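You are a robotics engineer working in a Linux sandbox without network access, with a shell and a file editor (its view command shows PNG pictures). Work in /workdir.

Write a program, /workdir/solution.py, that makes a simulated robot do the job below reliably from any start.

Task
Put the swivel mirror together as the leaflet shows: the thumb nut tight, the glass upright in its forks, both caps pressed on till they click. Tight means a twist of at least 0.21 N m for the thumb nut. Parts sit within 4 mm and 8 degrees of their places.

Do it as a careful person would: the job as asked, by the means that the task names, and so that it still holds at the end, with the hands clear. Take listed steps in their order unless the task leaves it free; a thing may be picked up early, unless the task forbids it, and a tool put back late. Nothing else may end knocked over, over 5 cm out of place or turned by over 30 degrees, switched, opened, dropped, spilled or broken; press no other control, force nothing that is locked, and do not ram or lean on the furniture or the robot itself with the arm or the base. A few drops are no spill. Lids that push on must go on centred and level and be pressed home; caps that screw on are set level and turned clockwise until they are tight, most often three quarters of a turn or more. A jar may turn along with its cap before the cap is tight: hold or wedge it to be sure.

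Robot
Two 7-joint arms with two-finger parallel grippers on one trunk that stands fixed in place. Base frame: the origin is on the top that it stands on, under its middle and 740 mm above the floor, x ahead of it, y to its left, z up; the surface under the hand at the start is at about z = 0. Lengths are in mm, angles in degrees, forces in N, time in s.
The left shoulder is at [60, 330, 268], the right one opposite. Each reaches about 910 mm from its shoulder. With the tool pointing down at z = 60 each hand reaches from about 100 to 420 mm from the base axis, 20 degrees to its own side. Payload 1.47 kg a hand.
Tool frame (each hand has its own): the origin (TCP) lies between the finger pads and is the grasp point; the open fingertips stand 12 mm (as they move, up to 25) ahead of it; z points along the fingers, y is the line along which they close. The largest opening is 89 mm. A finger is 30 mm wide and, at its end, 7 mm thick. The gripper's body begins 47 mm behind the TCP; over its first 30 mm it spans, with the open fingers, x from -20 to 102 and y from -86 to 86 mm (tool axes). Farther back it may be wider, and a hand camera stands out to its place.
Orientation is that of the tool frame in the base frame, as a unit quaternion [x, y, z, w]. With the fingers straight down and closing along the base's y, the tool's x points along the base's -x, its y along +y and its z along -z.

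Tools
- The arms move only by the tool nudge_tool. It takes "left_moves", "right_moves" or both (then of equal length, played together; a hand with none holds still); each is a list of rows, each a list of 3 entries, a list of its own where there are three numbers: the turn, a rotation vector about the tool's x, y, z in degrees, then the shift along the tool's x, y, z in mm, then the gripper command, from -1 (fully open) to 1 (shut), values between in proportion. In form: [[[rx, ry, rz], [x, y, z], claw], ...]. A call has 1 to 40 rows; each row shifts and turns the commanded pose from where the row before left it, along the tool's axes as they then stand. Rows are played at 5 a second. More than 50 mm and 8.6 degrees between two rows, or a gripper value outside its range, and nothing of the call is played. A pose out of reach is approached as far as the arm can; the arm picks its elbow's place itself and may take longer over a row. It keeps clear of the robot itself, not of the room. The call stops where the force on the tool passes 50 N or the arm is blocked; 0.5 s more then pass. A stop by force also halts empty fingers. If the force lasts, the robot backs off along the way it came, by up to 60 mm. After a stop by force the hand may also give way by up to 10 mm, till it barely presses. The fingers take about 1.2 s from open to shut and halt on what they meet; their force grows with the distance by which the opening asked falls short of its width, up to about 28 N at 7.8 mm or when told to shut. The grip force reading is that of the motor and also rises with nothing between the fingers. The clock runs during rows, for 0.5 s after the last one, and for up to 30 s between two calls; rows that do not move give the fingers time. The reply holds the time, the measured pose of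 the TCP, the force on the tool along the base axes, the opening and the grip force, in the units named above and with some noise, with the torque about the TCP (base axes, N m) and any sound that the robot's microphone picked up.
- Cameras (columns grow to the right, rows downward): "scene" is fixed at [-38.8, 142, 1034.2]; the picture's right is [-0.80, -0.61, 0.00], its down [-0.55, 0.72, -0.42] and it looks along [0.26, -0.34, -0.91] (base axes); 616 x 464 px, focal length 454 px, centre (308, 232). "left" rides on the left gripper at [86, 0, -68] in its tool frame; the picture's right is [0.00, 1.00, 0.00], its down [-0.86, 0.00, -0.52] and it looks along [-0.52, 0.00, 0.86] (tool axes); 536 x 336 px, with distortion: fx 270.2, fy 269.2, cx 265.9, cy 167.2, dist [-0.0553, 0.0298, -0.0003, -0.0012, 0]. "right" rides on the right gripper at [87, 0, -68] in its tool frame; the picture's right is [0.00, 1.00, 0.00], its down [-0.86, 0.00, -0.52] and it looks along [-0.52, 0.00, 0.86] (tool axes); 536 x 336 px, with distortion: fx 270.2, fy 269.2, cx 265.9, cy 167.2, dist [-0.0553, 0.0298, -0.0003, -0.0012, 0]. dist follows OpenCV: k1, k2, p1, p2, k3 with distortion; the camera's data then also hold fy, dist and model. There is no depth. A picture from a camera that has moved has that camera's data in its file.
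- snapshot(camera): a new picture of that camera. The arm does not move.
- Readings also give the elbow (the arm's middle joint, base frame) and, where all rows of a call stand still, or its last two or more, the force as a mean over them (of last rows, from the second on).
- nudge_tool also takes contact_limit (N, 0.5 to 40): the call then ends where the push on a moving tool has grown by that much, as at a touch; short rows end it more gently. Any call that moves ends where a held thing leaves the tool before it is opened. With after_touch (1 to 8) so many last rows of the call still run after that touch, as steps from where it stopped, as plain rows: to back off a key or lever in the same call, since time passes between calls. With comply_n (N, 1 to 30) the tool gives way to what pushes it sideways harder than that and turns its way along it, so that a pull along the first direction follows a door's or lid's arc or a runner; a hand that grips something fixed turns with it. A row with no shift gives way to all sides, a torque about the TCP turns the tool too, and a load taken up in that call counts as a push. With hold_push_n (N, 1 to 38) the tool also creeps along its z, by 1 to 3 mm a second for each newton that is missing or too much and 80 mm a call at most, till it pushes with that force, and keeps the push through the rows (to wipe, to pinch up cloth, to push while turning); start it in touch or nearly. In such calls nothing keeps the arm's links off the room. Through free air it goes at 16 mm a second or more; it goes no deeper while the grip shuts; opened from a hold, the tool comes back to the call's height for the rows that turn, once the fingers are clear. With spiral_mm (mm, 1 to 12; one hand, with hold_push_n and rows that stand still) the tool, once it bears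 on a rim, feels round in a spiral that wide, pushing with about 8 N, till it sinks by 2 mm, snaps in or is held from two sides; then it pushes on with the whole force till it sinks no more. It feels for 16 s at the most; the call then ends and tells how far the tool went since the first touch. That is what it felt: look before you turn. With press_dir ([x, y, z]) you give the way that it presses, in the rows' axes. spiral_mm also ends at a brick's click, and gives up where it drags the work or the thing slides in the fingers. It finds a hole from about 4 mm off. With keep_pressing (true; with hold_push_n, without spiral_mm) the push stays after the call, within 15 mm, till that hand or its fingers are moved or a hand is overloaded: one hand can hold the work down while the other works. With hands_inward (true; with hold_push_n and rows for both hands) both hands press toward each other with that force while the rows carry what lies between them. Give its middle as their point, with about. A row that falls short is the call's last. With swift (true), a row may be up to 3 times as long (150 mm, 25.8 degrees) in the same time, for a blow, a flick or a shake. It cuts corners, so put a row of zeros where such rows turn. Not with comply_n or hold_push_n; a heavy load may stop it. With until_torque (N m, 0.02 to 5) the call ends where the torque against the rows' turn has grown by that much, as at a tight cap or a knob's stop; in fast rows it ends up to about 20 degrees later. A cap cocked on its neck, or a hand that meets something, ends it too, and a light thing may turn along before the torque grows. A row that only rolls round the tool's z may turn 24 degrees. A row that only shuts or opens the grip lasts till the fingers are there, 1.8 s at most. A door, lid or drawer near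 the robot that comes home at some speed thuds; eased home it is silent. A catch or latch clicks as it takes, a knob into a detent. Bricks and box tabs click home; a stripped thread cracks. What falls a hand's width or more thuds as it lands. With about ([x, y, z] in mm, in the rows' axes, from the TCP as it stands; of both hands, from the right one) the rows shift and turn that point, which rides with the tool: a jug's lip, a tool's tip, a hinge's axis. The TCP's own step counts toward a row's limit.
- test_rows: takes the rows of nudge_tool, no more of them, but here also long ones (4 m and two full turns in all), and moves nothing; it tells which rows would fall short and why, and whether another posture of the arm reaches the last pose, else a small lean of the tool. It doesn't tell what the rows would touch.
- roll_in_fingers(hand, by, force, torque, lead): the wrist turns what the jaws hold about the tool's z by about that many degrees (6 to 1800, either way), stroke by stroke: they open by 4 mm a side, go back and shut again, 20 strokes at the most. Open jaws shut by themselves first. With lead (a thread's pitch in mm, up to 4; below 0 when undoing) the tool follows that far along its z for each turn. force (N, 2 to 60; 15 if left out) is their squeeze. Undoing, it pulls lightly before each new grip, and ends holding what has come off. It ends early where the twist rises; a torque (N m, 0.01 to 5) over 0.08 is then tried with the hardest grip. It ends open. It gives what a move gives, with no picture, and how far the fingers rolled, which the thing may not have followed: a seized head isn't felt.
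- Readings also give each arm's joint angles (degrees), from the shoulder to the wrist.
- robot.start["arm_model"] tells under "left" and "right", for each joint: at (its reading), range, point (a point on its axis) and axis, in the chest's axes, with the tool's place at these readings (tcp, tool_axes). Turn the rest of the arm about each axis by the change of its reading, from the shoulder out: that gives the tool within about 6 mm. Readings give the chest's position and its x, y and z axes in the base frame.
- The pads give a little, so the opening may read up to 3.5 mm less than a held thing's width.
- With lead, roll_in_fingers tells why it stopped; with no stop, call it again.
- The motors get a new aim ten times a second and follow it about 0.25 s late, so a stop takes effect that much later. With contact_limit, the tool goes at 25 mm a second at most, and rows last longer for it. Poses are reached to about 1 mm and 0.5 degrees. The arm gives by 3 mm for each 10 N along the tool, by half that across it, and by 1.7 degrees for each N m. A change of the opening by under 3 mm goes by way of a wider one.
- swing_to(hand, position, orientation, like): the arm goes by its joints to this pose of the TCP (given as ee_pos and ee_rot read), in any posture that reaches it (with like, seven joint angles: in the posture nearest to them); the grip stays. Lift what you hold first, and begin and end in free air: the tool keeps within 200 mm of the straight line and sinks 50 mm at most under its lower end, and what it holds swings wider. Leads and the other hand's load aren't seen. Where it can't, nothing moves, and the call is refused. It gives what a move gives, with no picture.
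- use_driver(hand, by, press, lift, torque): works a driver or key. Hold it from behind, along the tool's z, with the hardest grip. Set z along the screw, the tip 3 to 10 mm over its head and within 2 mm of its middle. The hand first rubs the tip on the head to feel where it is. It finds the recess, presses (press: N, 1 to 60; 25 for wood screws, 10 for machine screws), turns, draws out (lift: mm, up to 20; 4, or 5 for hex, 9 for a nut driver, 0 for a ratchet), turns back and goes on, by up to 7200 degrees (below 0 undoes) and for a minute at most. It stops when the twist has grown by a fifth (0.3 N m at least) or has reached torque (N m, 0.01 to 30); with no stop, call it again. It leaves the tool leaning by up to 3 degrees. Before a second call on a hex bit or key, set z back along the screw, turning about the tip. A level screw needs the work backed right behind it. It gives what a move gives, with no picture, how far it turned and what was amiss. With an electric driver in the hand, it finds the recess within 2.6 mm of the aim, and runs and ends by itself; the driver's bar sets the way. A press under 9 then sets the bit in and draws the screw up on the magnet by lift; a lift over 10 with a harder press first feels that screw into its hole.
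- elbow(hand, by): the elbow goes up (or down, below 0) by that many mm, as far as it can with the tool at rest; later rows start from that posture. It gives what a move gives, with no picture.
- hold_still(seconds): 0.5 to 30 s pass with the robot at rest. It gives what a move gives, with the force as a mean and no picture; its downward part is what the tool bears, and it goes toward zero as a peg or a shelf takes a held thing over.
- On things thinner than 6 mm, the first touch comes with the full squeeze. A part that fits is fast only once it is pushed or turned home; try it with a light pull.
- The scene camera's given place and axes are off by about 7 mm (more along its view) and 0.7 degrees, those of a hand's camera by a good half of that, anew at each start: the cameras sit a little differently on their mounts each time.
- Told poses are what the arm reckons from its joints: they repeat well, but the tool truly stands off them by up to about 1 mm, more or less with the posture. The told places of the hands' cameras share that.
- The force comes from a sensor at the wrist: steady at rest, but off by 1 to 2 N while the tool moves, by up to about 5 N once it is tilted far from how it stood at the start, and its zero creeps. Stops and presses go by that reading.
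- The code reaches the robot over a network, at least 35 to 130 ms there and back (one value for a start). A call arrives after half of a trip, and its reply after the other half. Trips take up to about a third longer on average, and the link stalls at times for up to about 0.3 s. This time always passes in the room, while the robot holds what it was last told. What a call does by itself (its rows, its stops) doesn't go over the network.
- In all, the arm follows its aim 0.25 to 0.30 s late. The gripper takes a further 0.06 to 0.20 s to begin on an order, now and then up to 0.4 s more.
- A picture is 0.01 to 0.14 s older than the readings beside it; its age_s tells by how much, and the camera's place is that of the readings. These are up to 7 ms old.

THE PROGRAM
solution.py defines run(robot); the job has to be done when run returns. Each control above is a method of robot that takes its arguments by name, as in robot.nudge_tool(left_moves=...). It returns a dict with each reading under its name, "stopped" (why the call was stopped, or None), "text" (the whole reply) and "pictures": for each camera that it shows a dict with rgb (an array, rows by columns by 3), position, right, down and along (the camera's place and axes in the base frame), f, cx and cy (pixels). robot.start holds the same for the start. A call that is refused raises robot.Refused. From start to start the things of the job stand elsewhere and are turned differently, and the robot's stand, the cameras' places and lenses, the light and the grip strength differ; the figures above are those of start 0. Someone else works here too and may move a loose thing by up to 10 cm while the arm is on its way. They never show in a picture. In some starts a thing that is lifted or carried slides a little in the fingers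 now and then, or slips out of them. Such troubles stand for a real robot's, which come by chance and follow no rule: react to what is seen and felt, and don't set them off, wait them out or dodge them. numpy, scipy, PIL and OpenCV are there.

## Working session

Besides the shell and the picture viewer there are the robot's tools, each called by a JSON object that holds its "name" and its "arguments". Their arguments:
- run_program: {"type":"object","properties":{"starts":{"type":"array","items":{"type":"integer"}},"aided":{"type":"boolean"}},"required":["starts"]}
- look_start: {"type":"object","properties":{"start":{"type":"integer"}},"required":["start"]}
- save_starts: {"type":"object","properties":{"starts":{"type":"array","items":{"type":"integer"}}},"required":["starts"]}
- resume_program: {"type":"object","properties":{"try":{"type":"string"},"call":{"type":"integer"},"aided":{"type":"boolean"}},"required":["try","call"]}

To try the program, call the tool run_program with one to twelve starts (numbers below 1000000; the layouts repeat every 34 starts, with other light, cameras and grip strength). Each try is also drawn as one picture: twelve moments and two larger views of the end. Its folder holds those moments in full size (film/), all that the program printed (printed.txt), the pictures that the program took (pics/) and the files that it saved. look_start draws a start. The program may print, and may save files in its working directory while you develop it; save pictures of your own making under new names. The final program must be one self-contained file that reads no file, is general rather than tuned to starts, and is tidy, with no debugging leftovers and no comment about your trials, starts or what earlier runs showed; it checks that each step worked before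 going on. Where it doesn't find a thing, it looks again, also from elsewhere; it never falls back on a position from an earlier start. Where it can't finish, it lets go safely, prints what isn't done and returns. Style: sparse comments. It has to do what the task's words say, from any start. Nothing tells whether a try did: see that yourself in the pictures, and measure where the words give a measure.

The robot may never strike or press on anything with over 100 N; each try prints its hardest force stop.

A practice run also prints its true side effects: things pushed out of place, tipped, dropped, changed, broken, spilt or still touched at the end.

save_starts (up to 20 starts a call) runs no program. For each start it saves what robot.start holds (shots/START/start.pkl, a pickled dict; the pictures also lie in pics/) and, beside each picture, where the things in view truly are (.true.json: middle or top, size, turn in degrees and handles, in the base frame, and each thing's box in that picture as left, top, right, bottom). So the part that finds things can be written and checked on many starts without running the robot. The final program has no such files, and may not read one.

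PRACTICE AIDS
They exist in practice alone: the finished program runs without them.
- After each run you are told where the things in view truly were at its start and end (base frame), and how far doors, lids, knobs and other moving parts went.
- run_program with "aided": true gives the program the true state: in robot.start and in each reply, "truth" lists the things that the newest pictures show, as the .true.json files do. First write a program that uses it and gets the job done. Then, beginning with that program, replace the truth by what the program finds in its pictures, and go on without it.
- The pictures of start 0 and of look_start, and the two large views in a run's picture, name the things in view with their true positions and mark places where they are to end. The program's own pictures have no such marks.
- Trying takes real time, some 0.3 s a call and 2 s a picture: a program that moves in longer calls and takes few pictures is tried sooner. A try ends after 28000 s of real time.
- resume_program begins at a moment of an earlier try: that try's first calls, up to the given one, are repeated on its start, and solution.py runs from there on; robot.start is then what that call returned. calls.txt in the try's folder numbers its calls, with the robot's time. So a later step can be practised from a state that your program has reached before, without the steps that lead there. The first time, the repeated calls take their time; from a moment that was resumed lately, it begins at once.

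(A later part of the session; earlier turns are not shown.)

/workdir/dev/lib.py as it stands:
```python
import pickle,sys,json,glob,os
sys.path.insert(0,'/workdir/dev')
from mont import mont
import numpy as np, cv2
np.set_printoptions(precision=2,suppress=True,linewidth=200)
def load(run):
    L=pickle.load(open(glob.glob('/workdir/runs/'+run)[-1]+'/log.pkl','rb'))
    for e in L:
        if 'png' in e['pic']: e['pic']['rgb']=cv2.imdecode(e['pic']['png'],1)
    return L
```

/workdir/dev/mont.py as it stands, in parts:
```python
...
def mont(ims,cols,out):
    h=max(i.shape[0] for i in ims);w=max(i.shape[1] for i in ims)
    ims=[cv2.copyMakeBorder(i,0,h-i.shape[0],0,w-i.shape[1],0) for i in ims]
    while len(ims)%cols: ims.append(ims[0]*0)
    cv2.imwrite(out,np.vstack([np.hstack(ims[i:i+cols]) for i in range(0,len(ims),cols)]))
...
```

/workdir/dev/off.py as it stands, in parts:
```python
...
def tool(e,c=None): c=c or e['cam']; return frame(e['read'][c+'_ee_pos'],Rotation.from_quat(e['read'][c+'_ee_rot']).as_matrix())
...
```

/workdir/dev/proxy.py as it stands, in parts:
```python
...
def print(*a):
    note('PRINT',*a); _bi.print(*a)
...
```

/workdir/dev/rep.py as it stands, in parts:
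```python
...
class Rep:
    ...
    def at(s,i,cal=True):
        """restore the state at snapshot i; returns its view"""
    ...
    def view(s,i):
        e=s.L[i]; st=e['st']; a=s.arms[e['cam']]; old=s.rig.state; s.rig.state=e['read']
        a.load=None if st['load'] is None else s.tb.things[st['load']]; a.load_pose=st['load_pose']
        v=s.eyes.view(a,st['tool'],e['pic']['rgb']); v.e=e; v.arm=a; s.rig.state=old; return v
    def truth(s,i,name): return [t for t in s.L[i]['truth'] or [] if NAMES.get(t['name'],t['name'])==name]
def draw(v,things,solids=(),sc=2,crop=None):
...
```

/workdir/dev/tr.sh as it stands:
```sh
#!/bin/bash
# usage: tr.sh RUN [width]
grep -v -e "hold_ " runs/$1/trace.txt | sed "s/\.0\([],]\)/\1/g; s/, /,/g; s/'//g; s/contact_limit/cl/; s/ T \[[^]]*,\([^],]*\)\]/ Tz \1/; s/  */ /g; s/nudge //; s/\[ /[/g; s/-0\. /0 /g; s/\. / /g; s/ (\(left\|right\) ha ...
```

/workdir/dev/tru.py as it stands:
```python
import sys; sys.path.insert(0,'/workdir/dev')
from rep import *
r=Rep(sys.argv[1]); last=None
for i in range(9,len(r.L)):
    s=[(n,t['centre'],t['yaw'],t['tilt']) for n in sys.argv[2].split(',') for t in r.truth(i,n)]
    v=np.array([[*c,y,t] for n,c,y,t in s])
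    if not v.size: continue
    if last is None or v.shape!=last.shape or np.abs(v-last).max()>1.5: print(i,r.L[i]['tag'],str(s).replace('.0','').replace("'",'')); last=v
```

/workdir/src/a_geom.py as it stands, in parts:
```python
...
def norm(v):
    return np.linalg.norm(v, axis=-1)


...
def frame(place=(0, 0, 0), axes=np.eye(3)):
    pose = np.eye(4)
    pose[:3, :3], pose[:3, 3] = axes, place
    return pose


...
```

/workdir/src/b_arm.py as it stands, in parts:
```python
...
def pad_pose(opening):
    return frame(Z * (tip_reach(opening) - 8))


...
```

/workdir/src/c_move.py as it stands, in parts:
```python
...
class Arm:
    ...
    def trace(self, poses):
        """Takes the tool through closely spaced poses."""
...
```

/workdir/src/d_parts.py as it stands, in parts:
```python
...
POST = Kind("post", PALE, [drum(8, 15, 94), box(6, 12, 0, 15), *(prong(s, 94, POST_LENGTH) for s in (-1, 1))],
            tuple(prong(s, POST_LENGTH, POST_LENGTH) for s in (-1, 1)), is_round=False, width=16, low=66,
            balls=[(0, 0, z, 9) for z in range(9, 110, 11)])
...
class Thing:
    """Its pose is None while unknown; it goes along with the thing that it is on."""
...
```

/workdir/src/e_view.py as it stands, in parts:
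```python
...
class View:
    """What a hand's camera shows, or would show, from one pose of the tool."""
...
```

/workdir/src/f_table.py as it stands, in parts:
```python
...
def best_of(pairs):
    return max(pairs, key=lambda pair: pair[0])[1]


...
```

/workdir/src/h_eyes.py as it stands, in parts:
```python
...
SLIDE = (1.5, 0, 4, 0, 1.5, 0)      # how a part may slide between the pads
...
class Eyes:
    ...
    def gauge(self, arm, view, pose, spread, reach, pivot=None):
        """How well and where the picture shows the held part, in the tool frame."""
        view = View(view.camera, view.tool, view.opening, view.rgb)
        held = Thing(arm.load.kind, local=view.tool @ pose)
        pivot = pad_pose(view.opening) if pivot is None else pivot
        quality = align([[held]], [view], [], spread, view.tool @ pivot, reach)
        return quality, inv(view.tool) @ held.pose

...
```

```bash
cd /workdir && dev/tr.sh 019_start125 | grep -e "glass tilt" -e PRINT; OMP_NUM_THREADS=1 python3 dev/tru.py 019_start125 "glass" | tail -12;  dev/tr.sh 019_start128 | sed -n '/PLAN glass/,/DONE fit the glass/p' | grep -v swing | cut -c1-150; OMP_NUM_THREADS=1 python3 dev/tru.py 019_start128 "glass" | tail -12
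```

```text
 glass tilt -8.70
 glass tilt -7.86
 glass tilt 8.70
 glass tilt 8.97
 glass tilt 9.29
PRINT the glass doesnt stay upright
 glass tilt 9.63
 glass tilt -0.27
PRINT The mirror is put together.
9 #30 pick/reach_for [(glass, [399, -389, 64], -95, 1)]
47 #274 deliver/measure_seat [(glass, [408, -80, 245], 19, 0)]
48 #284 deliver/confirm [(glass, [407, -81, 194], 19, 3)]
54 #314 deliver/confirm [(glass, [407, -81, 194], 19, 5)]
60 #346 deliver/confirm [(glass, [407, -81, 194], 19, 9)]
67 #474 straighten/glass_tilt [(glass, [407, -81, 194], 19, 0)]
PLAN glass right 2.21 tilt -0.00 seat [239.75 -213.16 133.6 ] lean 0.00 0.00
#260 448/722 r reach_for/open_to/stay [166.9,-197.5,258.1] F [0,-0.5,-0.1] Tz -0.01 op 34.00 
#264 SNAP 44 right fit/pick/reach_for/look
 fit glass holder q 0.93 at [394 -379.67 -0.49] 74.42 moved [0.21 0.58 -0.49] [0 0 0.34] bare 0.00
#265 457/731 r pick/reach_for/line {cl: 5} [394.4,-379.8,144.7] F [0,-0.5,0.4] Tz 0 op 34.00 
#267 SNAP 45 right fit/pick/reach_for/look
 fit glass holder q 0.92 at [393.99 -379.71 -0.88] 74.41 moved [-0.01 -0.04 -0.88] [0 0 -0.01] bare 0.00
#268 460/734 r pick/reach_for/line {cl: 5} [393.6,-379.3,119.8] F [0.3,-0.5,0.3] Tz 0 op 34.00 
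#269 462/736 r grip/open_to/stay [393.6,-379.3,119.9] F [-0.1,-0.6,1] Tz 0 op 13.90 
#271 SNAP 46 right fit/pick/note_grip/look
#272 465/741 r back_out/rise/line [393.9,-379.4,179.7] F [-0.1,-0.4,-1.5] Tz 0 op 13.90 
#277 SNAP 47 right fit/deliver/measure_seat/look
 slide glass q 0.85 0.85 [0.21 0 0 ] 0.00
 seat seen 0.42
 fit foot q 0.64 at [235.98 -218.06 -0.45] -2.19 moved [-3.77 -4.89 -0.45] [0 0 0.99] bare 0.00
 fit cross bar q 0.34 at [236.38 -218.04 95.55] -10.75 moved [0.4 0.01 0 ] [0 0 -0.23] bare 0.00
 goal [236.38 -218.04 133.55]
#278 473/754 r slide_in/ease/line {cl: 6} [236.1,-217.5,293.3] F [0,-0.3,-1.4] Tz 0.01 op 13.90 
#279 473/755 r slide_in/ease/line {cl: 6} [236.9,-217.9,287] F [-0.3,-0.3,-1.2] Tz -0.01 op 13.90 
#280 474/756 r slide_in/ease/line {cl: 6} [237.2,-217.8,284.2] F [-0.3,0.1,-1.4] Tz 0 op 13.90 
#281 475/757 r slide_in/ease/line {cl: 6} [235.5,-217.7,278.9] F [-0.1,-0.1,-1.2] Tz 0.01 op 13.90 
#282 477/761 r lower/rise/line {cl: 4.0} [235.9,-217.8,271.8] F [-0.3,-0.4,-0.4] Tz 0 op 13.90 STOP row 10: touch
 lowered [0.07 0.18 21.46]
#283 479/763 r lower/rise/line {cl: 4.0} [236.2,-217.8,271.7] F [0,0,-0.3] Tz 0 op 13.90 STOP row 4: touch
 lowered [0.61 0.16 21.37]
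#284 496/798 r slide_in/push/stay {hold_push_n: 4,press_dir: ..,spiral_mm: 2.5} [236.7,-215.5,271.4] F [-0.1,-0.2,1.5] Tz 0 op 13.90 the right tool we
#285 497/802 r lower/rise/line {cl: 4.0} [237.3,-215.3,271.5] F [-0.3,0.2,-0.5] Tz 0 op 13.90 STOP row 4: touch
 lowered [1.75 3.12 21.17]
#286 512/832 r slide_in/push/stay {hold_push_n: 4,press_dir: ..,spiral_mm: 4} [239.2,-211.7,242.1] F [0.1,-0.3,-1.7] Tz -0.03 op 13.90 STOP row 3: it 
 seated [-9.56 8.22 -7.56]
#287 513/834 r back_out/open_to/stay [239.3,-211.7,242.1] F [-0.2,-0.3,0.1] Tz -0.01 op 26.50 
#288 514/835 r back_out/rise/line [238.9,-211.8,300.7] F [-0.2,-0.3,0.3] Tz -0.01 op 26.50 
#290 SNAP 48 right fit/deliver/confirm/look
 fit foot q 0.54 at [235.86 -218.48 -0.31] -1.79 moved [-0.12 -0.43 -0.31] [0 0 0.4] bare 0.00
 fit glass q 0.34 at [234.72 -224.89 134.05] -10.12 moved [-0.04 -0.23 0.03] [-0.22 0.04 0 ] bare 0.00
 fit glass q 0.36 at [235.26 -222.02 133.88] -10.12 moved [0.54 2.88 -0.16] [1.64 -0.29 0 ] bare 0.00
#293 SNAP 49 right confirm/inspect/peer/look
 fit foot q 0.82 at [235.86 -217.17 -0.01] -7.32 moved [-0.01 1.32 -0.01] [0 0 -5.53] bare 0.00
 fit glass q 0.46 at [232.71 -228.5 135.4 ] -15.65 moved [0.85 3.03 -0.79] [2.99 -0.84 0 ] bare 0.00
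 fit glass q 0.49 at [232.78 -228.44 135.38] -15.65 moved [0.08 0.06 -0.02] [0.12 -0.03 0 ] bare 0.00
#296 SNAP 50 right confirm/inspect/peer/look
 fit foot q 0.87 at [233.73 -219.27 -0.14] -7.57 moved [-2.13 -2.1 -0.14] [0 0 -0.25] bare 0.00
 fit glass q 0.40 at [217.79 -275.52 200.79] -15.90 moved [0.01 0.03 0.32] [-0.29 0.08 0 ] bare 0.00
 fit glass q 0.46 at [217.4 -275.4 200.23] -15.90 moved [-0.39 0.12 -0.56] [0.5 -0.14 0 ] bare 0.00
#299 SNAP 51 right confirm/inspect/peer/look
 fit foot q 0.81 at [235.06 -217.96 -1.83] -7.38 moved [1.33 1.31 -1.83] [0 0 0.2] bare 0.00
 fit glass q 0.24 at [236.98 -209.96 251.75] -15.70 moved [0.46 1.62 -0.17] [-1.56 0.44 0 ] bare 0.00
 fit glass q 0.24 at [236.59 -209.75 251.19] -15.70 moved [-0.39 0.2 -0.55] [-0.14 0.04 0 ] bare 0.00
PRINT the glass doesnt show in its place
#302 SNAP 52 right locate/seek/peer/look
found again glass [126.02 -223.23 60.08] 0.72/0 0.71/10 0.68/0
#305 SNAP 53 right seek/inspect/peer/look
found again glass [231.09 -211.19 183.59] 0.79/0 0.75/2
#308 SNAP 54 right seek/inspect/peer/look
#311 SNAP 55 right locate/seek/peer/look
#315 SNAP 56 left locate/seek/peer/look
#318 SNAP 57 right locate/seek/peer/look
 make way left 44 [-15 -34 0 106 0 107 0.] 301.26 True 365.46
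#324 SNAP 58 right locate/seek/peer/look
#327 SNAP 59 right locate/seek/peer/look
#331 SNAP 60 right locate/seek/peer/look
found again glass [337.38 -214.05 59.99] 0.61/0 0.60/0 0.60/10
#336 SNAP 61 right seek/inspect/peer/look
#339 SNAP 62 right locate/seek/peer/look
#342 SNAP 63 right locate/seek/peer/look
#345 SNAP 64 right locate/seek/peer/look
#348 SNAP 65 right locate/seek/peer/look
found again glass [234.63 -211.42 186.13] 0.70/0 0.69/0 0.63/4
#351 SNAP 66 right seek/inspect/peer/look
#354 SNAP 67 right locate/seek/peer/look
found again glass [234.46 -211.27 186 ] 0.71/0 0.65/5
#357 SNAP 68 right seek/inspect/peer/look
#360 SNAP 69 right locate/seek/peer/look
#365 SNAP 70 right locate/seek/peer/look
found again glass [231.76 -321.17 59.93] 0.62/0
#371 SNAP 71 right seek/inspect/peer/look
found again glass [235.07 -212.57 184.5 ] 0.72/0 0.67/0 0.63/9
#374 SNAP 72 right seek/inspect/peer/look
found again glass [234.71 -212.32 185.14] 0.71/0 0.70/0 0.68/0
PLAN glass right 2.16 tilt -0.00 seat [235.06 -217.96 132.17] lean 0.00 0.00
#375 653/1001 r reach_for/open_to/stay [310.5,-82.7,446.4] F [-0.7,-0.3,0.2] Tz 0.01 op 34.30 
#378 SNAP 73 right fit/pick/reach_for/look
 fit glass q 0.80 at [234.84 -211.3 125.84] 168.32 moved [0.13 1.02 0.7 ] [0 0 0.24] bare 0.00
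#379 658/1006 r pick/reach_for/line {cl: 5} [234.8,-212.1,267.4] F [-0.5,0.3,0.4] Tz -0.01 op 34.30 
#381 SNAP 74 right fit/pick/reach_for/look
 fit glass q 0.85 at [234.74 -211.47 126.2 ] 168.31 moved [-0.1 -0.17 1.06] [0 0 -0.01] bare 0.00
#382 661/1009 r pick/reach_for/line {cl: 5} [235,-212,242.6] F [-0.3,-0.3,0.3] Tz 0.01 op 34.30 
#383 662/1010 r grip/open_to/stay [235,-212,242.5] F [-0.2,-0.3,0.2] Tz 0 op 13.90 
#385 SNAP 75 right fit/pick/note_grip/look
#386 665/1015 r back_out/rise/line [234.3,-211.8,300.5] F [-0.7,-0.1,-1] Tz -0.01 op 13.90 
#389 SNAP 76 right fit/deliver/measure_seat/look
 slide glass q 0.91 0.91 [-0.05 0 0 ] -0.00
 seat seen 0.42
 fit foot q 0.86 at [235.88 -218.21 -0.4 ] -7.27 moved [0.81 -0.26 -0.4 ] [0 0 0.11] bare 0.00
 fit cross bar q 0.81 at [235.83 -218.19 95.6 ] -15.59 moved [-0.05 0.03 0 ] [0 0 0.01] bare 0.00
 goal [235.83 -218.19 133.6 ]
#390 669/1020 r slide_in/ease/line {cl: 6} [235.3,-218.1,293] F [-0.4,0.1,-1.6] Tz 0.01 op 13.90 
#391 669/1021 r slide_in/ease/line {cl: 6} [236.2,-218.5,287.3] F [-0.5,-0.4,-1.6] Tz 0.01 op 13.90 
#392 670/1021 r slide_in/ease/line {cl: 6} [236.2,-218.7,282.3] F [-0.3,-0.3,-1.7] Tz -0.01 op 13.90 
#393 671/1022 r slide_in/ease/line {cl: 6} [234.8,-218.1,279] F [-0.5,-0.4,-1.7] Tz 0.01 op 13.90 
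#394 676/1030 r lower/rise/line {cl: 4.0} [235.9,-218,259.5] F [-0.9,0.3,0.1] Tz -0.01 op 13.90 STOP row 21: touch
 lowered [0.88 0.33 9.6 ]
 seated [0.88 0.33 9.6 ]
#395 677/1031 r back_out/open_to/stay [235.4,-218,259.4] F [-0.7,-0.2,0.1] Tz 0 op 26.50 
#396 678/1033 r back_out/rise/line [235.2,-218.1,299.4] F [-0.1,-0.6,0.9] Tz 0 op 26.50 
#398 SNAP 77 right fit/deliver/confirm/look
 fit foot q 0.78 at [236.02 -217.92 -0.06] -7.47 moved [0.14 0.29 -0.06] [0 0 -0.2] bare 0.00
 fit glass q 0.53 at [238.67 -208.57 134.74] -15.79 moved [0.09 0.32 0.05] [0.31 -0.09 0 ] bare 0.00
 fit glass q 0.66 at [237.35 -208.63 134.71] -15.79 moved [-1.31 -0.06 -0.02] [-0.13 0.04 0 ] bare 0.00
DONE fit the glass
9 #32 pick/reach_for [(glass, [394, -379, 64], -106, 1)]
47 #277 deliver/measure_seat [(glass, [241, -214, 245], 168, 1)]
48 #290 deliver/confirm [(glass, [234, -211, 186], 169, 7)]
76 #389 deliver/measure_seat [(glass, [235, -218, 243], 164, 7)]
77 #398 deliver/confirm [(glass, [234, -217, 194], 164, 9)]
91 #485 straighten/glass_tilt [(glass, [234, -217, 194], 164, 6)]
92 #505 straighten/glass_tilt [(glass, [234, -217, 194], 164, 2)]
```

```bash
cd /workdir && f(){ dev/tr.sh $1 | sed -n "/$2/,/$3/p" | grep -v -e swing -e reach_for -e "ease/" -e back_out -e holder -e "grip/" | sed 's/{hold_push_n: 4,press_dir: ..,/{/; s/ Tz .* op/ op/' | cut -c1-130; }; f 019_start131 "DONE tighten" "PLAN glass" | head -48; OMP_NUM_THREADS=1 python3 dev/tru.py 019_start131 "post" | head -5; f 019_start133 "PLAN dish" "DONE fit the dish"; OMP_NUM_THREADS=1 python3 dev/tru.py 019_start133 "dish,foot" | head -5;  f 019_start128 "DONE fit the post" "PLAN glass" | tail -22;  OMP_NUM_THREADS=1 python3 dev/tru.py 019_start128 "cross bar" | tail -6
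```

```text
DONE tighten the thumb nut
PLAN post right 2.08 tilt -0.00 seat [454.37 -233.07 96.58] lean 0.00 0.00
#239 SNAP 41 right fit/deliver/measure_seat/look
 rolled -5.87 0.44
 slide post q 0.46 0.46 [0.38 0 0 ] 0.00
 seat seen 0.50
 fit foot q 0.88 at [383.96 -256.26 -0.06] -0.02 moved [-0.1 -0.16 -0.06] [0 0 0.18] bare 0.00
 fit cross bar q 0.89 at [384.16 -256.51 95.94] 18.55 moved [0.2 -0.25 0 ] [0 0 0.24] bare 0.00
 goal [454.31 -232.96 96.94]
#244 390/582 r lower/rise/line {cl: 4.0} [455.5,-232,205.9] F [0.6,-0.3,0.5] op 16.00 STOP row 6: touch
 lowered [0.52 0.36 19.08]
#245 391/584 r lower/rise/line {cl: 4.0} [455.7,-232,205.9] F [0.3,-0.2,0.5] op 16.00 STOP row 3: touch
 lowered [0.72 0.36 19.08]
#246 408/610 r slide_in/push/stay {spiral_mm: 2.5} [455.5,-233.1,205.3] F [1,2.6,2.3] op 16.00 the right tool went since the first
#247 409/613 r lower/rise/line {cl: 4.0} [455.6,-233.3,205.3] F [1.8,1.2,-0.3] op 16.00 STOP row 4: touch
 lowered [0.42 0.31 18.48]
#248 427/642 r slide_in/push/stay {spiral_mm: 4} [458,-232.3,204.3] F [1.3,-1.8,3.3] op 16.00 the right tool went since the first 
#249 428/644 r lower/rise/line {cl: 4.0} [458.1,-232.3,204.3] F [2.5,-0.8,-0.2] op 16.00 STOP row 3: touch
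 lowered [3.32 -0.08 17.48]
#250 444/671 r slide_in/push/stay {spiral_mm: 5} [466.1,-224.6,203.1] F [-1.8,-1.4,3.7] op 16.00 the right tool went since the fir
 seated [10.25 7.47 16.29]
PRINT the post doesnt go in
#254 SNAP 42 right fit/deliver/measure_seat/look
 rolled 6.01 0.70
 slide post q 0.44 0.56 [-1.98 0.05 18.42] -0.61
 seat seen 0.50
 fit foot q 0.87 at [395.99 -253.17 -0.42] 3.20 moved [12.03 3.09 -0.42] [0 0 3.22] bare 0.00
 fit cross bar q 0.85 at [396.32 -253.32 95.58] 21.80 moved [0.34 -0.15 0 ] [0 0 0.26] bare 0.00
 goal [465.03 -225.84 96.58]
#259 455/688 r lower/rise/line {cl: 4.0} [466.8,-225.8,218.1] F [0.1,0,0.2] op 16.00 STOP row 10: touch
 lowered [0.03 -0.85 13.19]
#260 456/690 r lower/rise/line {cl: 4.0} [466.8,-225.8,218.1] F [-0.2,-0.1,0.6] op 16.00 STOP row 4: touch
 lowered [0.03 -0.85 13.19]
#261 463/703 r slide_in/push/stay {spiral_mm: 2.5} [465.4,-225.5,203.1] F [0.2,-0.1,0.1] op 16.00 STOP row 3: it sank and bears ag
 seated [-1.99 -0.85 -1.79]
#265 SNAP 43 right fit/deliver/confirm/look
 fit foot q 0.88 at [395.8 -253.04 -0.69] 3.14 moved [-0.19 0.13 -0.69] [0 0 -0.06] bare 0.00
 fit post q 0.87 at [464.27 -226.02 95.56] 21.95 moved [-0.39 -0.08 -0.75] [0.01 0.06 0.47] bare 0.00
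DONE fit the post
PLAN post right 3.63 tilt 15.00 seat [326.94 -280.14 96.31] lean 0.00 0.00
#282 SNAP 47 right fit/deliver/measure_seat/look
 rolled 0.42 0.73
 slide post q 0.80 0.80 [0.02 0 0 ] -0.00
 seat seen 0.05
#285 SNAP 48 right deliver/measure_seat/peer/look
 fit foot q 0.80 at [396.14 -253.18 -0.37] 3.27 moved [0.34 -0.14 -0.37] [0 0 0.13] bare 0.00
 fit cross bar q 0.81 at [396.09 -253.13 95.63] 21.64 moved [-0.04 0.05 0 ] [0 0 0.03] bare 0.00
 goal [327.31 -280.42 96.63]
9 #32 pick/reach_for [(post, [237, -446, 61], -90, 0), (post, [237, -510, 61], -90, 0)]
41 #239 deliver/measure_seat [(post, [237, -445, 61], -91, 0), (post, [455, -233, 204], 17, 0)]
42 #254 deliver/measure_seat [(post, [237, -445, 61], -91, 0), (post, [455, -233, 207], 24, 0)]
43 #265 deliver/confirm [(post, [237, -445, 61], -91, 0), (post, [465, -226, 154], 22, 0)]
47 #282 deliver/measure_seat [(post, [327, -280, 225], -158, 0), (post, [465, -226, 154], 22, 0)]
PLAN dish left 5.41 tilt 42.00 seat [442.21 -199.17 18 ] lean 0.00 0.00
 make way right 11 [-105 -5 0 103 0 82 0.] 107.22 True 125.75
 fit dish q 1.00 at [115.06 -138.72 -0.01] 162.64 moved [-0.33 -0.24 -0.01] [0 0 -0.] bare 0.00
 fit dish q 0.99 at [115.34 -138.56 -0.45] 162.64 moved [0.28 0.15 -0.45] [0 0 -0.] bare 0.00
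#48 SNAP 12 left fit/deliver/measure_seat/look
 slide dish q 1.07 1.07 [-0.12 0 0 ] -0.00
 seat seen 0.00
#51 SNAP 13 left deliver/measure_seat/peer/look
 fit foot q 0.86 at [451.39 -195.47 -0.19] 0.00 moved [9.18 3.69 -0.19] [0 0 0.] bare 0.00
 goal [451.39 -195.47 17.81]
#57 84/113 l lower/rise/line {cl: 4.0} [449.1,-191.6,157] F [-0.2,0.2,0.5] op 22.30 STOP row 13: touch
 lowered [0.22 -0.31 104.94]
#58 86/115 l lower/rise/line {cl: 4.0} [449.1,-191.7,157] F [-0.3,0.3,0.5] op 22.30 STOP row 4: touch
 lowered [0.22 -0.41 104.94]
#59 103/144 l slide_in/push/stay {spiral_mm: 2.5} [451.1,-191.2,157] F [-0.7,1.4,3.3] op 22.30 the left tool went since the first 
#60 104/146 l lower/rise/line {cl: 4.0} [450.9,-191.3,157] F [-0.2,0.2,2] op 22.30 STOP row 4: touch
 lowered [1.8 -0.08 104.93]
#61 122/171 l slide_in/push/stay {spiral_mm: 4} [449.5,-191.1,157] F [-0.4,-0.6,3.6] op 22.30 the left tool went since the first t
#62 123/173 l lower/rise/line {cl: 4.0} [449.6,-190.6,157] F [-0.5,-0.6,2] op 22.30 STOP row 3: touch
 lowered [0.62 0.58 104.95]
#63 140/195 l slide_in/push/stay {spiral_mm: 5} [444.4,-188.4,156.9] F [-0.8,-1.5,3.8] op 22.30 the left tool went since the first
 seated [-4.52 2.57 104.88]
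PRINT the dish doesnt go in
#68 SNAP 14 left fit/deliver/measure_seat/look
 slide dish q 1.08 1.08 [0.03 0 0 ] -0.00
 seat seen 0.00
#71 SNAP 15 left deliver/measure_seat/peer/look
 fit foot q 0.93 at [441.2 -196.81 -0.49] 0.00 moved [-10.18 -1.34 -0.49] [0 0 -0.] bare 0.00
 goal [441.2 -196.81 17.51]
#77 156/218 l lower/rise/line {cl: 4.0} [437.7,-193.8,157.6] F [-0.3,0.4,0.2] op 22.30 STOP row 10: touch
 lowered [0.01 -0.47 105.87]
#78 158/221 l lower/rise/line {cl: 4.0} [437.7,-193.8,157.5] F [0,0.2,0.5] op 22.30 STOP row 5: touch
 lowered [0.1 -0.6 105.79]
#79 163/228 l slide_in/push/stay {spiral_mm: 2.5} [439.4,-195.8,145.5] F [-0.1,0.2,0.5] op 22.30 STOP row 3: it sank and bears aga
#80 167/232 l lower/rise/line {cl: 4.0} [439.8,-196,62.6] F [0.1,0,-0.6] op 22.30 
#81 170/237 l lower/rise/line {cl: 4.0} [439,-196.2,51.3] F [0.1,0.2,0.7] op 22.30 STOP row 13: touch
 lowered [1.46 -3.24 -0.37]
 seated [1.46 -3.24 -0.37]
#82 172/239 l slide_in/resists/line {cl: 3} [438.6,-196.6,51.3] F [0.8,1,0.2] op 22.30 STOP row 6: touch
#83 173/240 l slide_in/resists/line [438.6,-196.5,51.3] F [0.6,0.6,0.1] op 22.30 
#87 SNAP 16 left fit/deliver/confirm/look
 fit foot q 0.68 at [442.51 -200.74 -0.21] 0.00 moved [1.31 -3.92 -0.21] [0 0 0.] bare 0.00
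 fit dish q 0.90 at [442.38 -200.43 19.02] 0.00 moved [-0.13 0.31 1.23] [0.16 0.14 0 ] bare 0.00
DONE fit the dish
9 #34 pick/reach_for [(dish, [116, -138, 9], -72, 0), (foot, [441, -200, 62], 121, 0)]
12 #48 deliver/measure_seat [(dish, [441, -199, 164], 50, 0), (foot, [441, -200, 62], 121, 0)]
13 #51 measure_seat/peer [(dish, [322, -143, 172], 49, 0), (foot, [441, -200, 62], 121, 0)]
14 #68 deliver/measure_seat [(dish, [451, -195, 164], 66, 0), (foot, [442, -200, 62], 121, 0)]
15 #71 measure_seat/peer [(dish, [442, -77, 172], 65, 1), (foot, [442, -200, 62], 121, 0)]
DONE fit the post
PLAN post right 4.02 tilt 15.00 seat [169.76 -198.41 96.74] lean 0.00 0.00
#248 SNAP 42 right fit/deliver/measure_seat/look
 rolled 0.23 0.61
 slide post q 0.73 0.73 [0.03 0 0 ] -0.00
 seat seen 0.99
 fit foot q 0.84 at [243.34 -211.89 0.24] -2.41 moved [0.87 0.31 0.24] [0 0 -0.] bare 0.00
 fit cross bar q 0.86 at [243.28 -211.97 96.24] -10.71 moved [-0.06 -0.08 0 ] [0 0 0.03] bare 0.00
 goal [170.57 -198.22 97.24]
#253 422/666 r lower/rise/line {cl: 4.0} [170.6,-198,203.4] F [-0.4,-0.7,0.8] op 16.00 STOP row 12: touch
 lowered [-0.23 0.33 13.07]
#254 423/669 r lower/rise/line {cl: 4.0} [170.5,-198,203] F [0,-0.6,0] op 16.00 STOP row 3: touch
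 lowered [-0.08 0.38 12.67]
#255 442/714 r slide_in/push/stay {spiral_mm: 2.5} [165.7,-197.3,189.7] F [-3.9,-0.3,3.7] op 16.00 the right tool went since the f
 seated [-5.75 1.51 -0.62]
#259 SNAP 43 right fit/deliver/confirm/look
 fit foot q 0.36 at [239.75 -213.16 -0.4 ] -3.18 moved [-3.59 -1.27 -0.4 ] [0 0 -0.77] bare 0.00
 fit post q 0.62 at [166.47 -197.16 96.76] -11.62 moved [-0.77 1.24 0.16] [0.27 -0.91 -0.11] bare 0.00
DONE fit the post
PLAN glass right 2.21 tilt -0.00 seat [239.75 -213.16 133.6 ] lean 0.00 0.00
9 #32 pick/reach_for [(cross bar, [131, 168, 8], -67, 0)]
23 #110 deliver/measure_seat [(cross bar, [242, -212, 162], 0, 0)]
24 #121 deliver/confirm [(cross bar, [242, -212, 104], 0, 0)]
29 #152 deliver/confirm [(cross bar, [242, -213, 104], -2, 0)]
32 #203 persist/tighten [(cross bar, [242, -212, 104], -11, 0)]
43 #259 deliver/confirm [(cross bar, [235, -217, 104], -15, 0)]
```

```bash
cd /workdir && cat > /tmp/a.py <<'E'
import sys; sys.path.insert(0,'/workdir/dev')
from rep import *
np.set_printoptions(precision=1,suppress=True,linewidth=220)
ims=[]
for run,i in (('019_start127',37),('019_start131',41),('019_start128',42),('019_start131',47)):
    r=Rep(run); view=r.at(i); arm=view.arm; e=r.eyes
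    pads,seen=pad_pose(view.opening),arm.load_pose; o=[]; F=[]
    for sunk in range(0,40,3):
        guess = frame(-sunk * view.tool[2, :3]) @ seen
        q,p=e.gauge(arm,view,guess,SLIDE,6); o.append('%d>%.1f:%.2f'%(sunk,-((view.tool@p)-(view.tool@seen))[2,3],q)); F.append((q,p))
    T=min(r.truth(i,'post'),key=lambda t:norm(t['centre']-view.tool[:3,3]))
    print(run,'true',(view.tool@seen)[2,3]+57.5-T['centre'][2],*o)
    t=Thing(POST,local=view.tool@best_of(F)); v2=View(view.camera,view.tool,view.opening,view.rgb)
    ims.append(draw(v2,[t],sc=3)[150:1000,600:1000])
mont(ims,4,'view/m.png')
E
OMP_NUM_THREADS=1 python3 /tmp/a.py
```

```text
019_start127 true 19.23478228320772 0>-0.3:0.42 3>4.1:0.43 6>5.5:0.38 9>10.0:0.31 12>12.6:0.39 15>16.1:0.45 18>21.2:0.59 21>21.3:0.58 24>24.6:0.59 27>26.5:0.58 30>29.0:0.58 33>34.0:0.41 36>35.6:0.47 39>39.0:0.46
019_start131 true 19.321008417188978 0>0.3:0.35 3>3.5:0.36 6>4.4:0.36 9>8.5:0.42 12>13.7:0.45 15>14.5:0.47 18>21.0:0.71 21>21.2:0.67 24>21.3:0.68 27>25.3:0.56 30>28.5:0.50 33>35.4:0.56 36>37.5:0.50 39>38.8:0.48
019_start128 true -0.09374330110117057 0>-1.4:0.69 3>2.3:0.45 6>3.4:0.50 9>8.5:0.37 12>11.8:0.32 15>15.3:0.37 18>17.1:0.39 21>21.1:0.30 24>25.2:0.28 27>27.4:0.28 30>29.7:0.25 33>33.1:0.24 36>36.7:0.25 39>39.1:0.26
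019_start131 true -2.054691038190839 0>-0.8:0.73 3>-0.6:0.72 6>6.3:0.48 9>7.9:0.49 12>11.1:0.46 15>14.1:0.45 18>18.5:0.49 21>22.2:0.36 24>23.3:0.37 27>29.3:0.34 30>32.7:0.39 33>35.3:0.39 36>36.0:0.42 39>42.6:0.37
```

View /workdir/view/m.png

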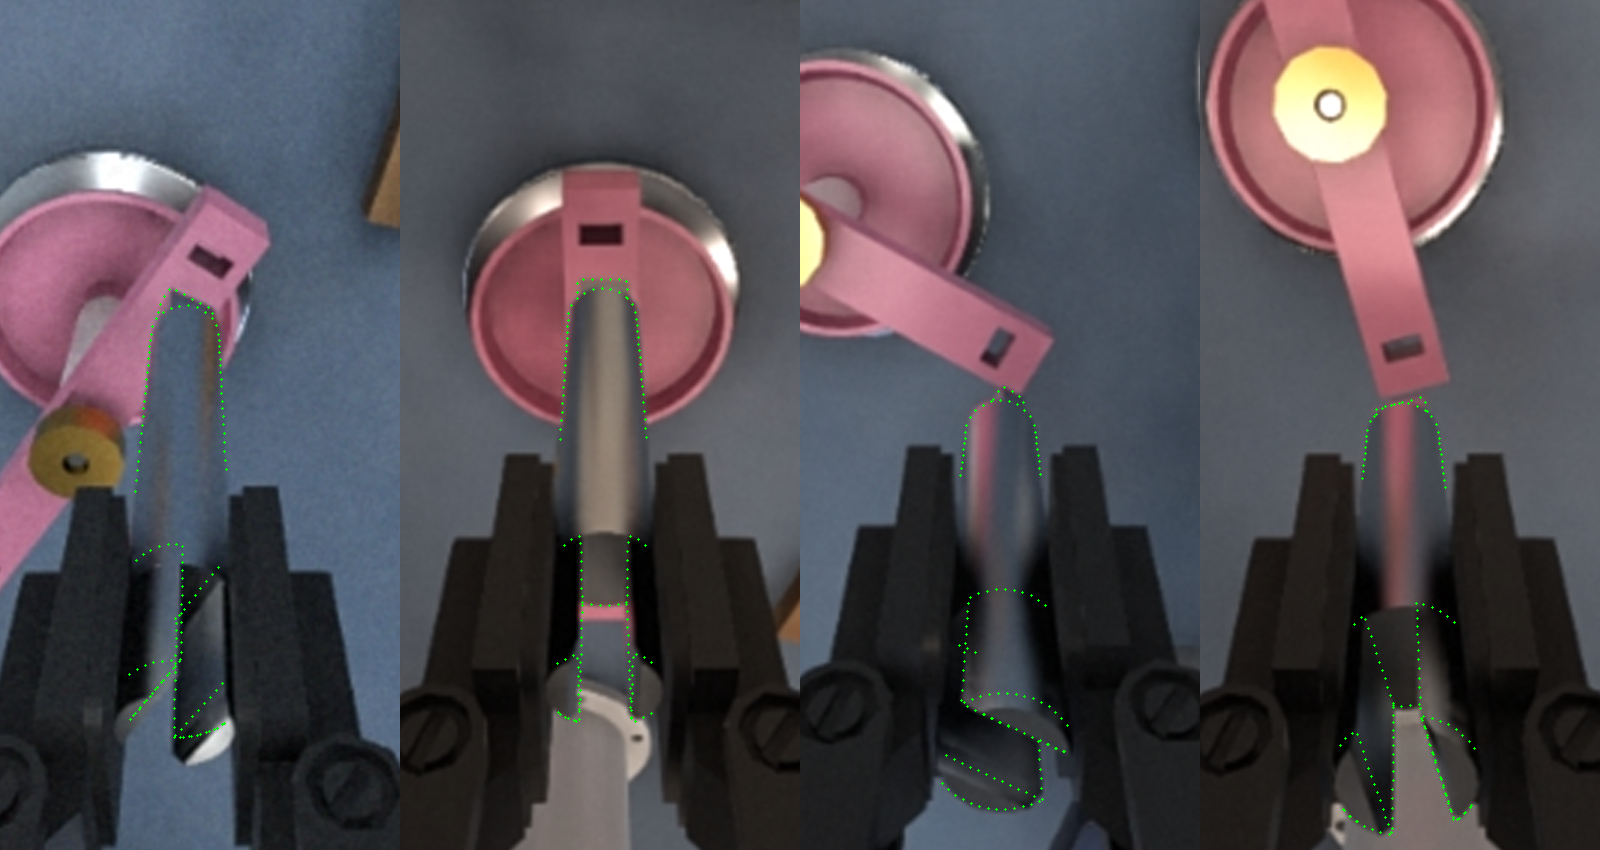

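```bash
cd /workdir && cat > /tmp/a.py <<'E'
import re,glob,numpy as np,collections
D=collections.defaultdict(list); G=[]
for f in sorted(glob.glob('runs/01[4569]*/trace.txt')):
    g=[]
    for l in open(f):
        if l.startswith('PLAN'): p=l.split()[1]
        m=re.match(r'\s+seated \[(.*)\]',l)
        if m: v=np.array(m[1].split(),float); D[p].append((round(v[2]),round(np.hypot(*v[:2]))))
        if 'glass tilt' in l: g.append('%.0f'%float(l.split()[-1]))
    if g: G.append(f[7:8]+f[14:17]+':'+','.join(g))
for p,v in D.items(): print(p,'z',sorted(collections.Counter(x[0] for x in v).items()),'lat',sorted(collections.Counter(x[1] for x in v).items()))
print(*G)
E
python3 /tmp/a.py; dev/tr.sh 019_start125 | grep -n -e "DONE fit the cap" -A3 | tail -5; dev/tr.sh 019_start125 | sed -n '/glass tilt 8.97/,/glass tilt 9.29/p' | cut -c1-120
```

```text
dish z [(0, 20), (1, 17), (105, 1)] lat [(0, 12), (1, 23), (2, 1), (4, 1), (5, 1)]
sleeve z [(-1, 1), (0, 27), (1, 7), (5, 1)] lat [(0, 14), (1, 17), (2, 4), (4, 1)]
cross z [(-1, 3), (0, 28), (1, 1), (2, 2), (3, 1)] lat [(0, 12), (1, 21), (2, 1), (3, 1)]
post z [(-3, 1), (-2, 4), (-1, 27), (0, 21), (1, 1), (3, 1), (7, 1), (15, 1), (16, 1), (19, 2)] lat [(0, 11), (1, 28), (2, 4), (3, 3), (4, 4), (5, 4), (6, 3), (7, 1), (10, 1), (13, 1)]
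glass z [(-8, 1), (-1, 2), (0, 14), (1, 9), (3, 1), (6, 1), (10, 1)] lat [(0, 5), (1, 23), (13, 1)]
4107:9,0 5104:3 5105:8,0 5106:10,8,6,6,7,7,7,8,2 5113:9,9,9,9,9,9,9,1 6102:-1 6103:-8,5,12,-0 6109:-9,-2 6114:9,-1 6115:-9,10,-1 6116:5,-1 6119:9,-3 6122:-9,9,-9,9,-9,-1 9123:9,-0 9124:-9,0 9125:-9,-8,9,9,9,10,-0 9126:4 9128:9,6,-2 9129:-1 9130:-9,6,-0 9131:-9,-9,9,1 9132:-10,1 9133:9,6,0 9134:-9,0
--
442:DONE fit the cap
443-#347 579/872 swing r travel/follow/swing dq 0 q [70,-27,-25,125,-11,79,-150] [337.8,-105.8,317.7] F [0.1,0.1,0.1] Tz 0 op 35.60 
444-#348 583/875 swing r travel/follow/swing dq 5 q [40,-10,-4,116,-1,74,17] [407.3,-80.6,300.7] F [-0.2,-0.2,0.2] Tz 0 op 35.60 
445-#349 585/876 r straighten/open_to/stay [407.2,-80.5,300.8] F [-0.3,-0.1,0.2] Tz 0 op 69.70 
 glass tilt 8.97
#413 682/981 r persist/straighten/line {cl: 4} [406.9,-80.6,248.2] F [-0.1,-0.3,0.3] Tz 0 op 69.90 
#414 683/982 r straighten/open_to/stay [406.8,-80.7,248.3] F [-0.3,-0.5,0.3] Tz 0 op 62.10 
#415 684/982 r straighten/open_to/stay [406.8,-80.7,248.2] F [0,-0.2,0.3] Tz 0 op 54.10 
#416 685/983 r straighten/open_to/stay [406.8,-80.6,249.2] F [-0.2,-0.4,0.2] Tz -0.01 op 46.00 
#417 686/984 r straighten/open_to/stay [406.8,-80.6,249.2] F [-0.2,-0.3,0.1] Tz -0.01 op 38.00 
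#418 687/985 r straighten/open_to/stay [406.8,-80.6,249.2] F [-0.2,-0.3,0.2] Tz 0 op 29.90 
#419 688/987 r straighten/open_to/stay [406.8,-80.6,249.1] F [0,-0.2,0.3] Tz 0 op 22.10 
#420 689/988 r straighten/open_to/stay [406.8,-80.6,249.1] F [0,-0.2,0] Tz -0.01 op 14.00 
#421 690/990 r straighten/open_to/stay [406.8,-80.6,249.1] F [-0.3,-0.2,0.3] Tz 0 op 14.00 
#422 691/992 r persist/straighten/line [406.5,-79.1,248.9] F [-0.2,-0.6,0] Tz -0.01 op 14.00 
#423 692/993 r persist/straighten/line [406.2,-77.9,248.9] F [-0.4,-0.4,0.2] Tz -0.01 op 14.00 
#424 693/994 r persist/straighten/line [405.9,-76.1,248.8] F [-0.6,-0.7,0.3] Tz -0.01 op 14.00 
#425 694/996 r persist/straighten/line [406.3,-77.9,248.9] F [0,-0.2,0] Tz 0 op 14.00 
#426 695/998 r persist/straighten/line [406.9,-79.6,249.1] F [-0.1,-0.2,0.4] Tz -0.01 op 14.00 
#427 696/999 r persist/straighten/line [407.1,-81,249] F [0,-0.1,0.5] Tz -0.01 op 14.00 
#428 698/1002 r back_out/open_to/stay [407.1,-81.1,248.9] F [-0.3,-0.3,0.2] Tz 0 op 69.90 
#429 699/1003 r back_out/rise/line [407,-80.8,299.7] F [-0.2,-0.3,0.2] Tz -0.01 op 70.40 
#432 SNAP 65 right persist/straighten/glass_tilt/look
 fit foot q 0.87 at [407.09 -80.55 -0.44] -0.27 moved [0.03 0.14 -0.44] [0 0 -0.01] bare 0.00
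 fit glass q 0.79 at [403.8 -71.45 134.45] 19.36 moved [-0.5 1.41 0.23] [1.36 0.48 0 ] bare 0.00
 fit glass q 0.80 at [403.8 -71.77 134.4 ] 19.36 moved [0 -0.32 -0.05] [-0.12 -0.04 0 ] bare 0.00
 glass tilt 9.29
```

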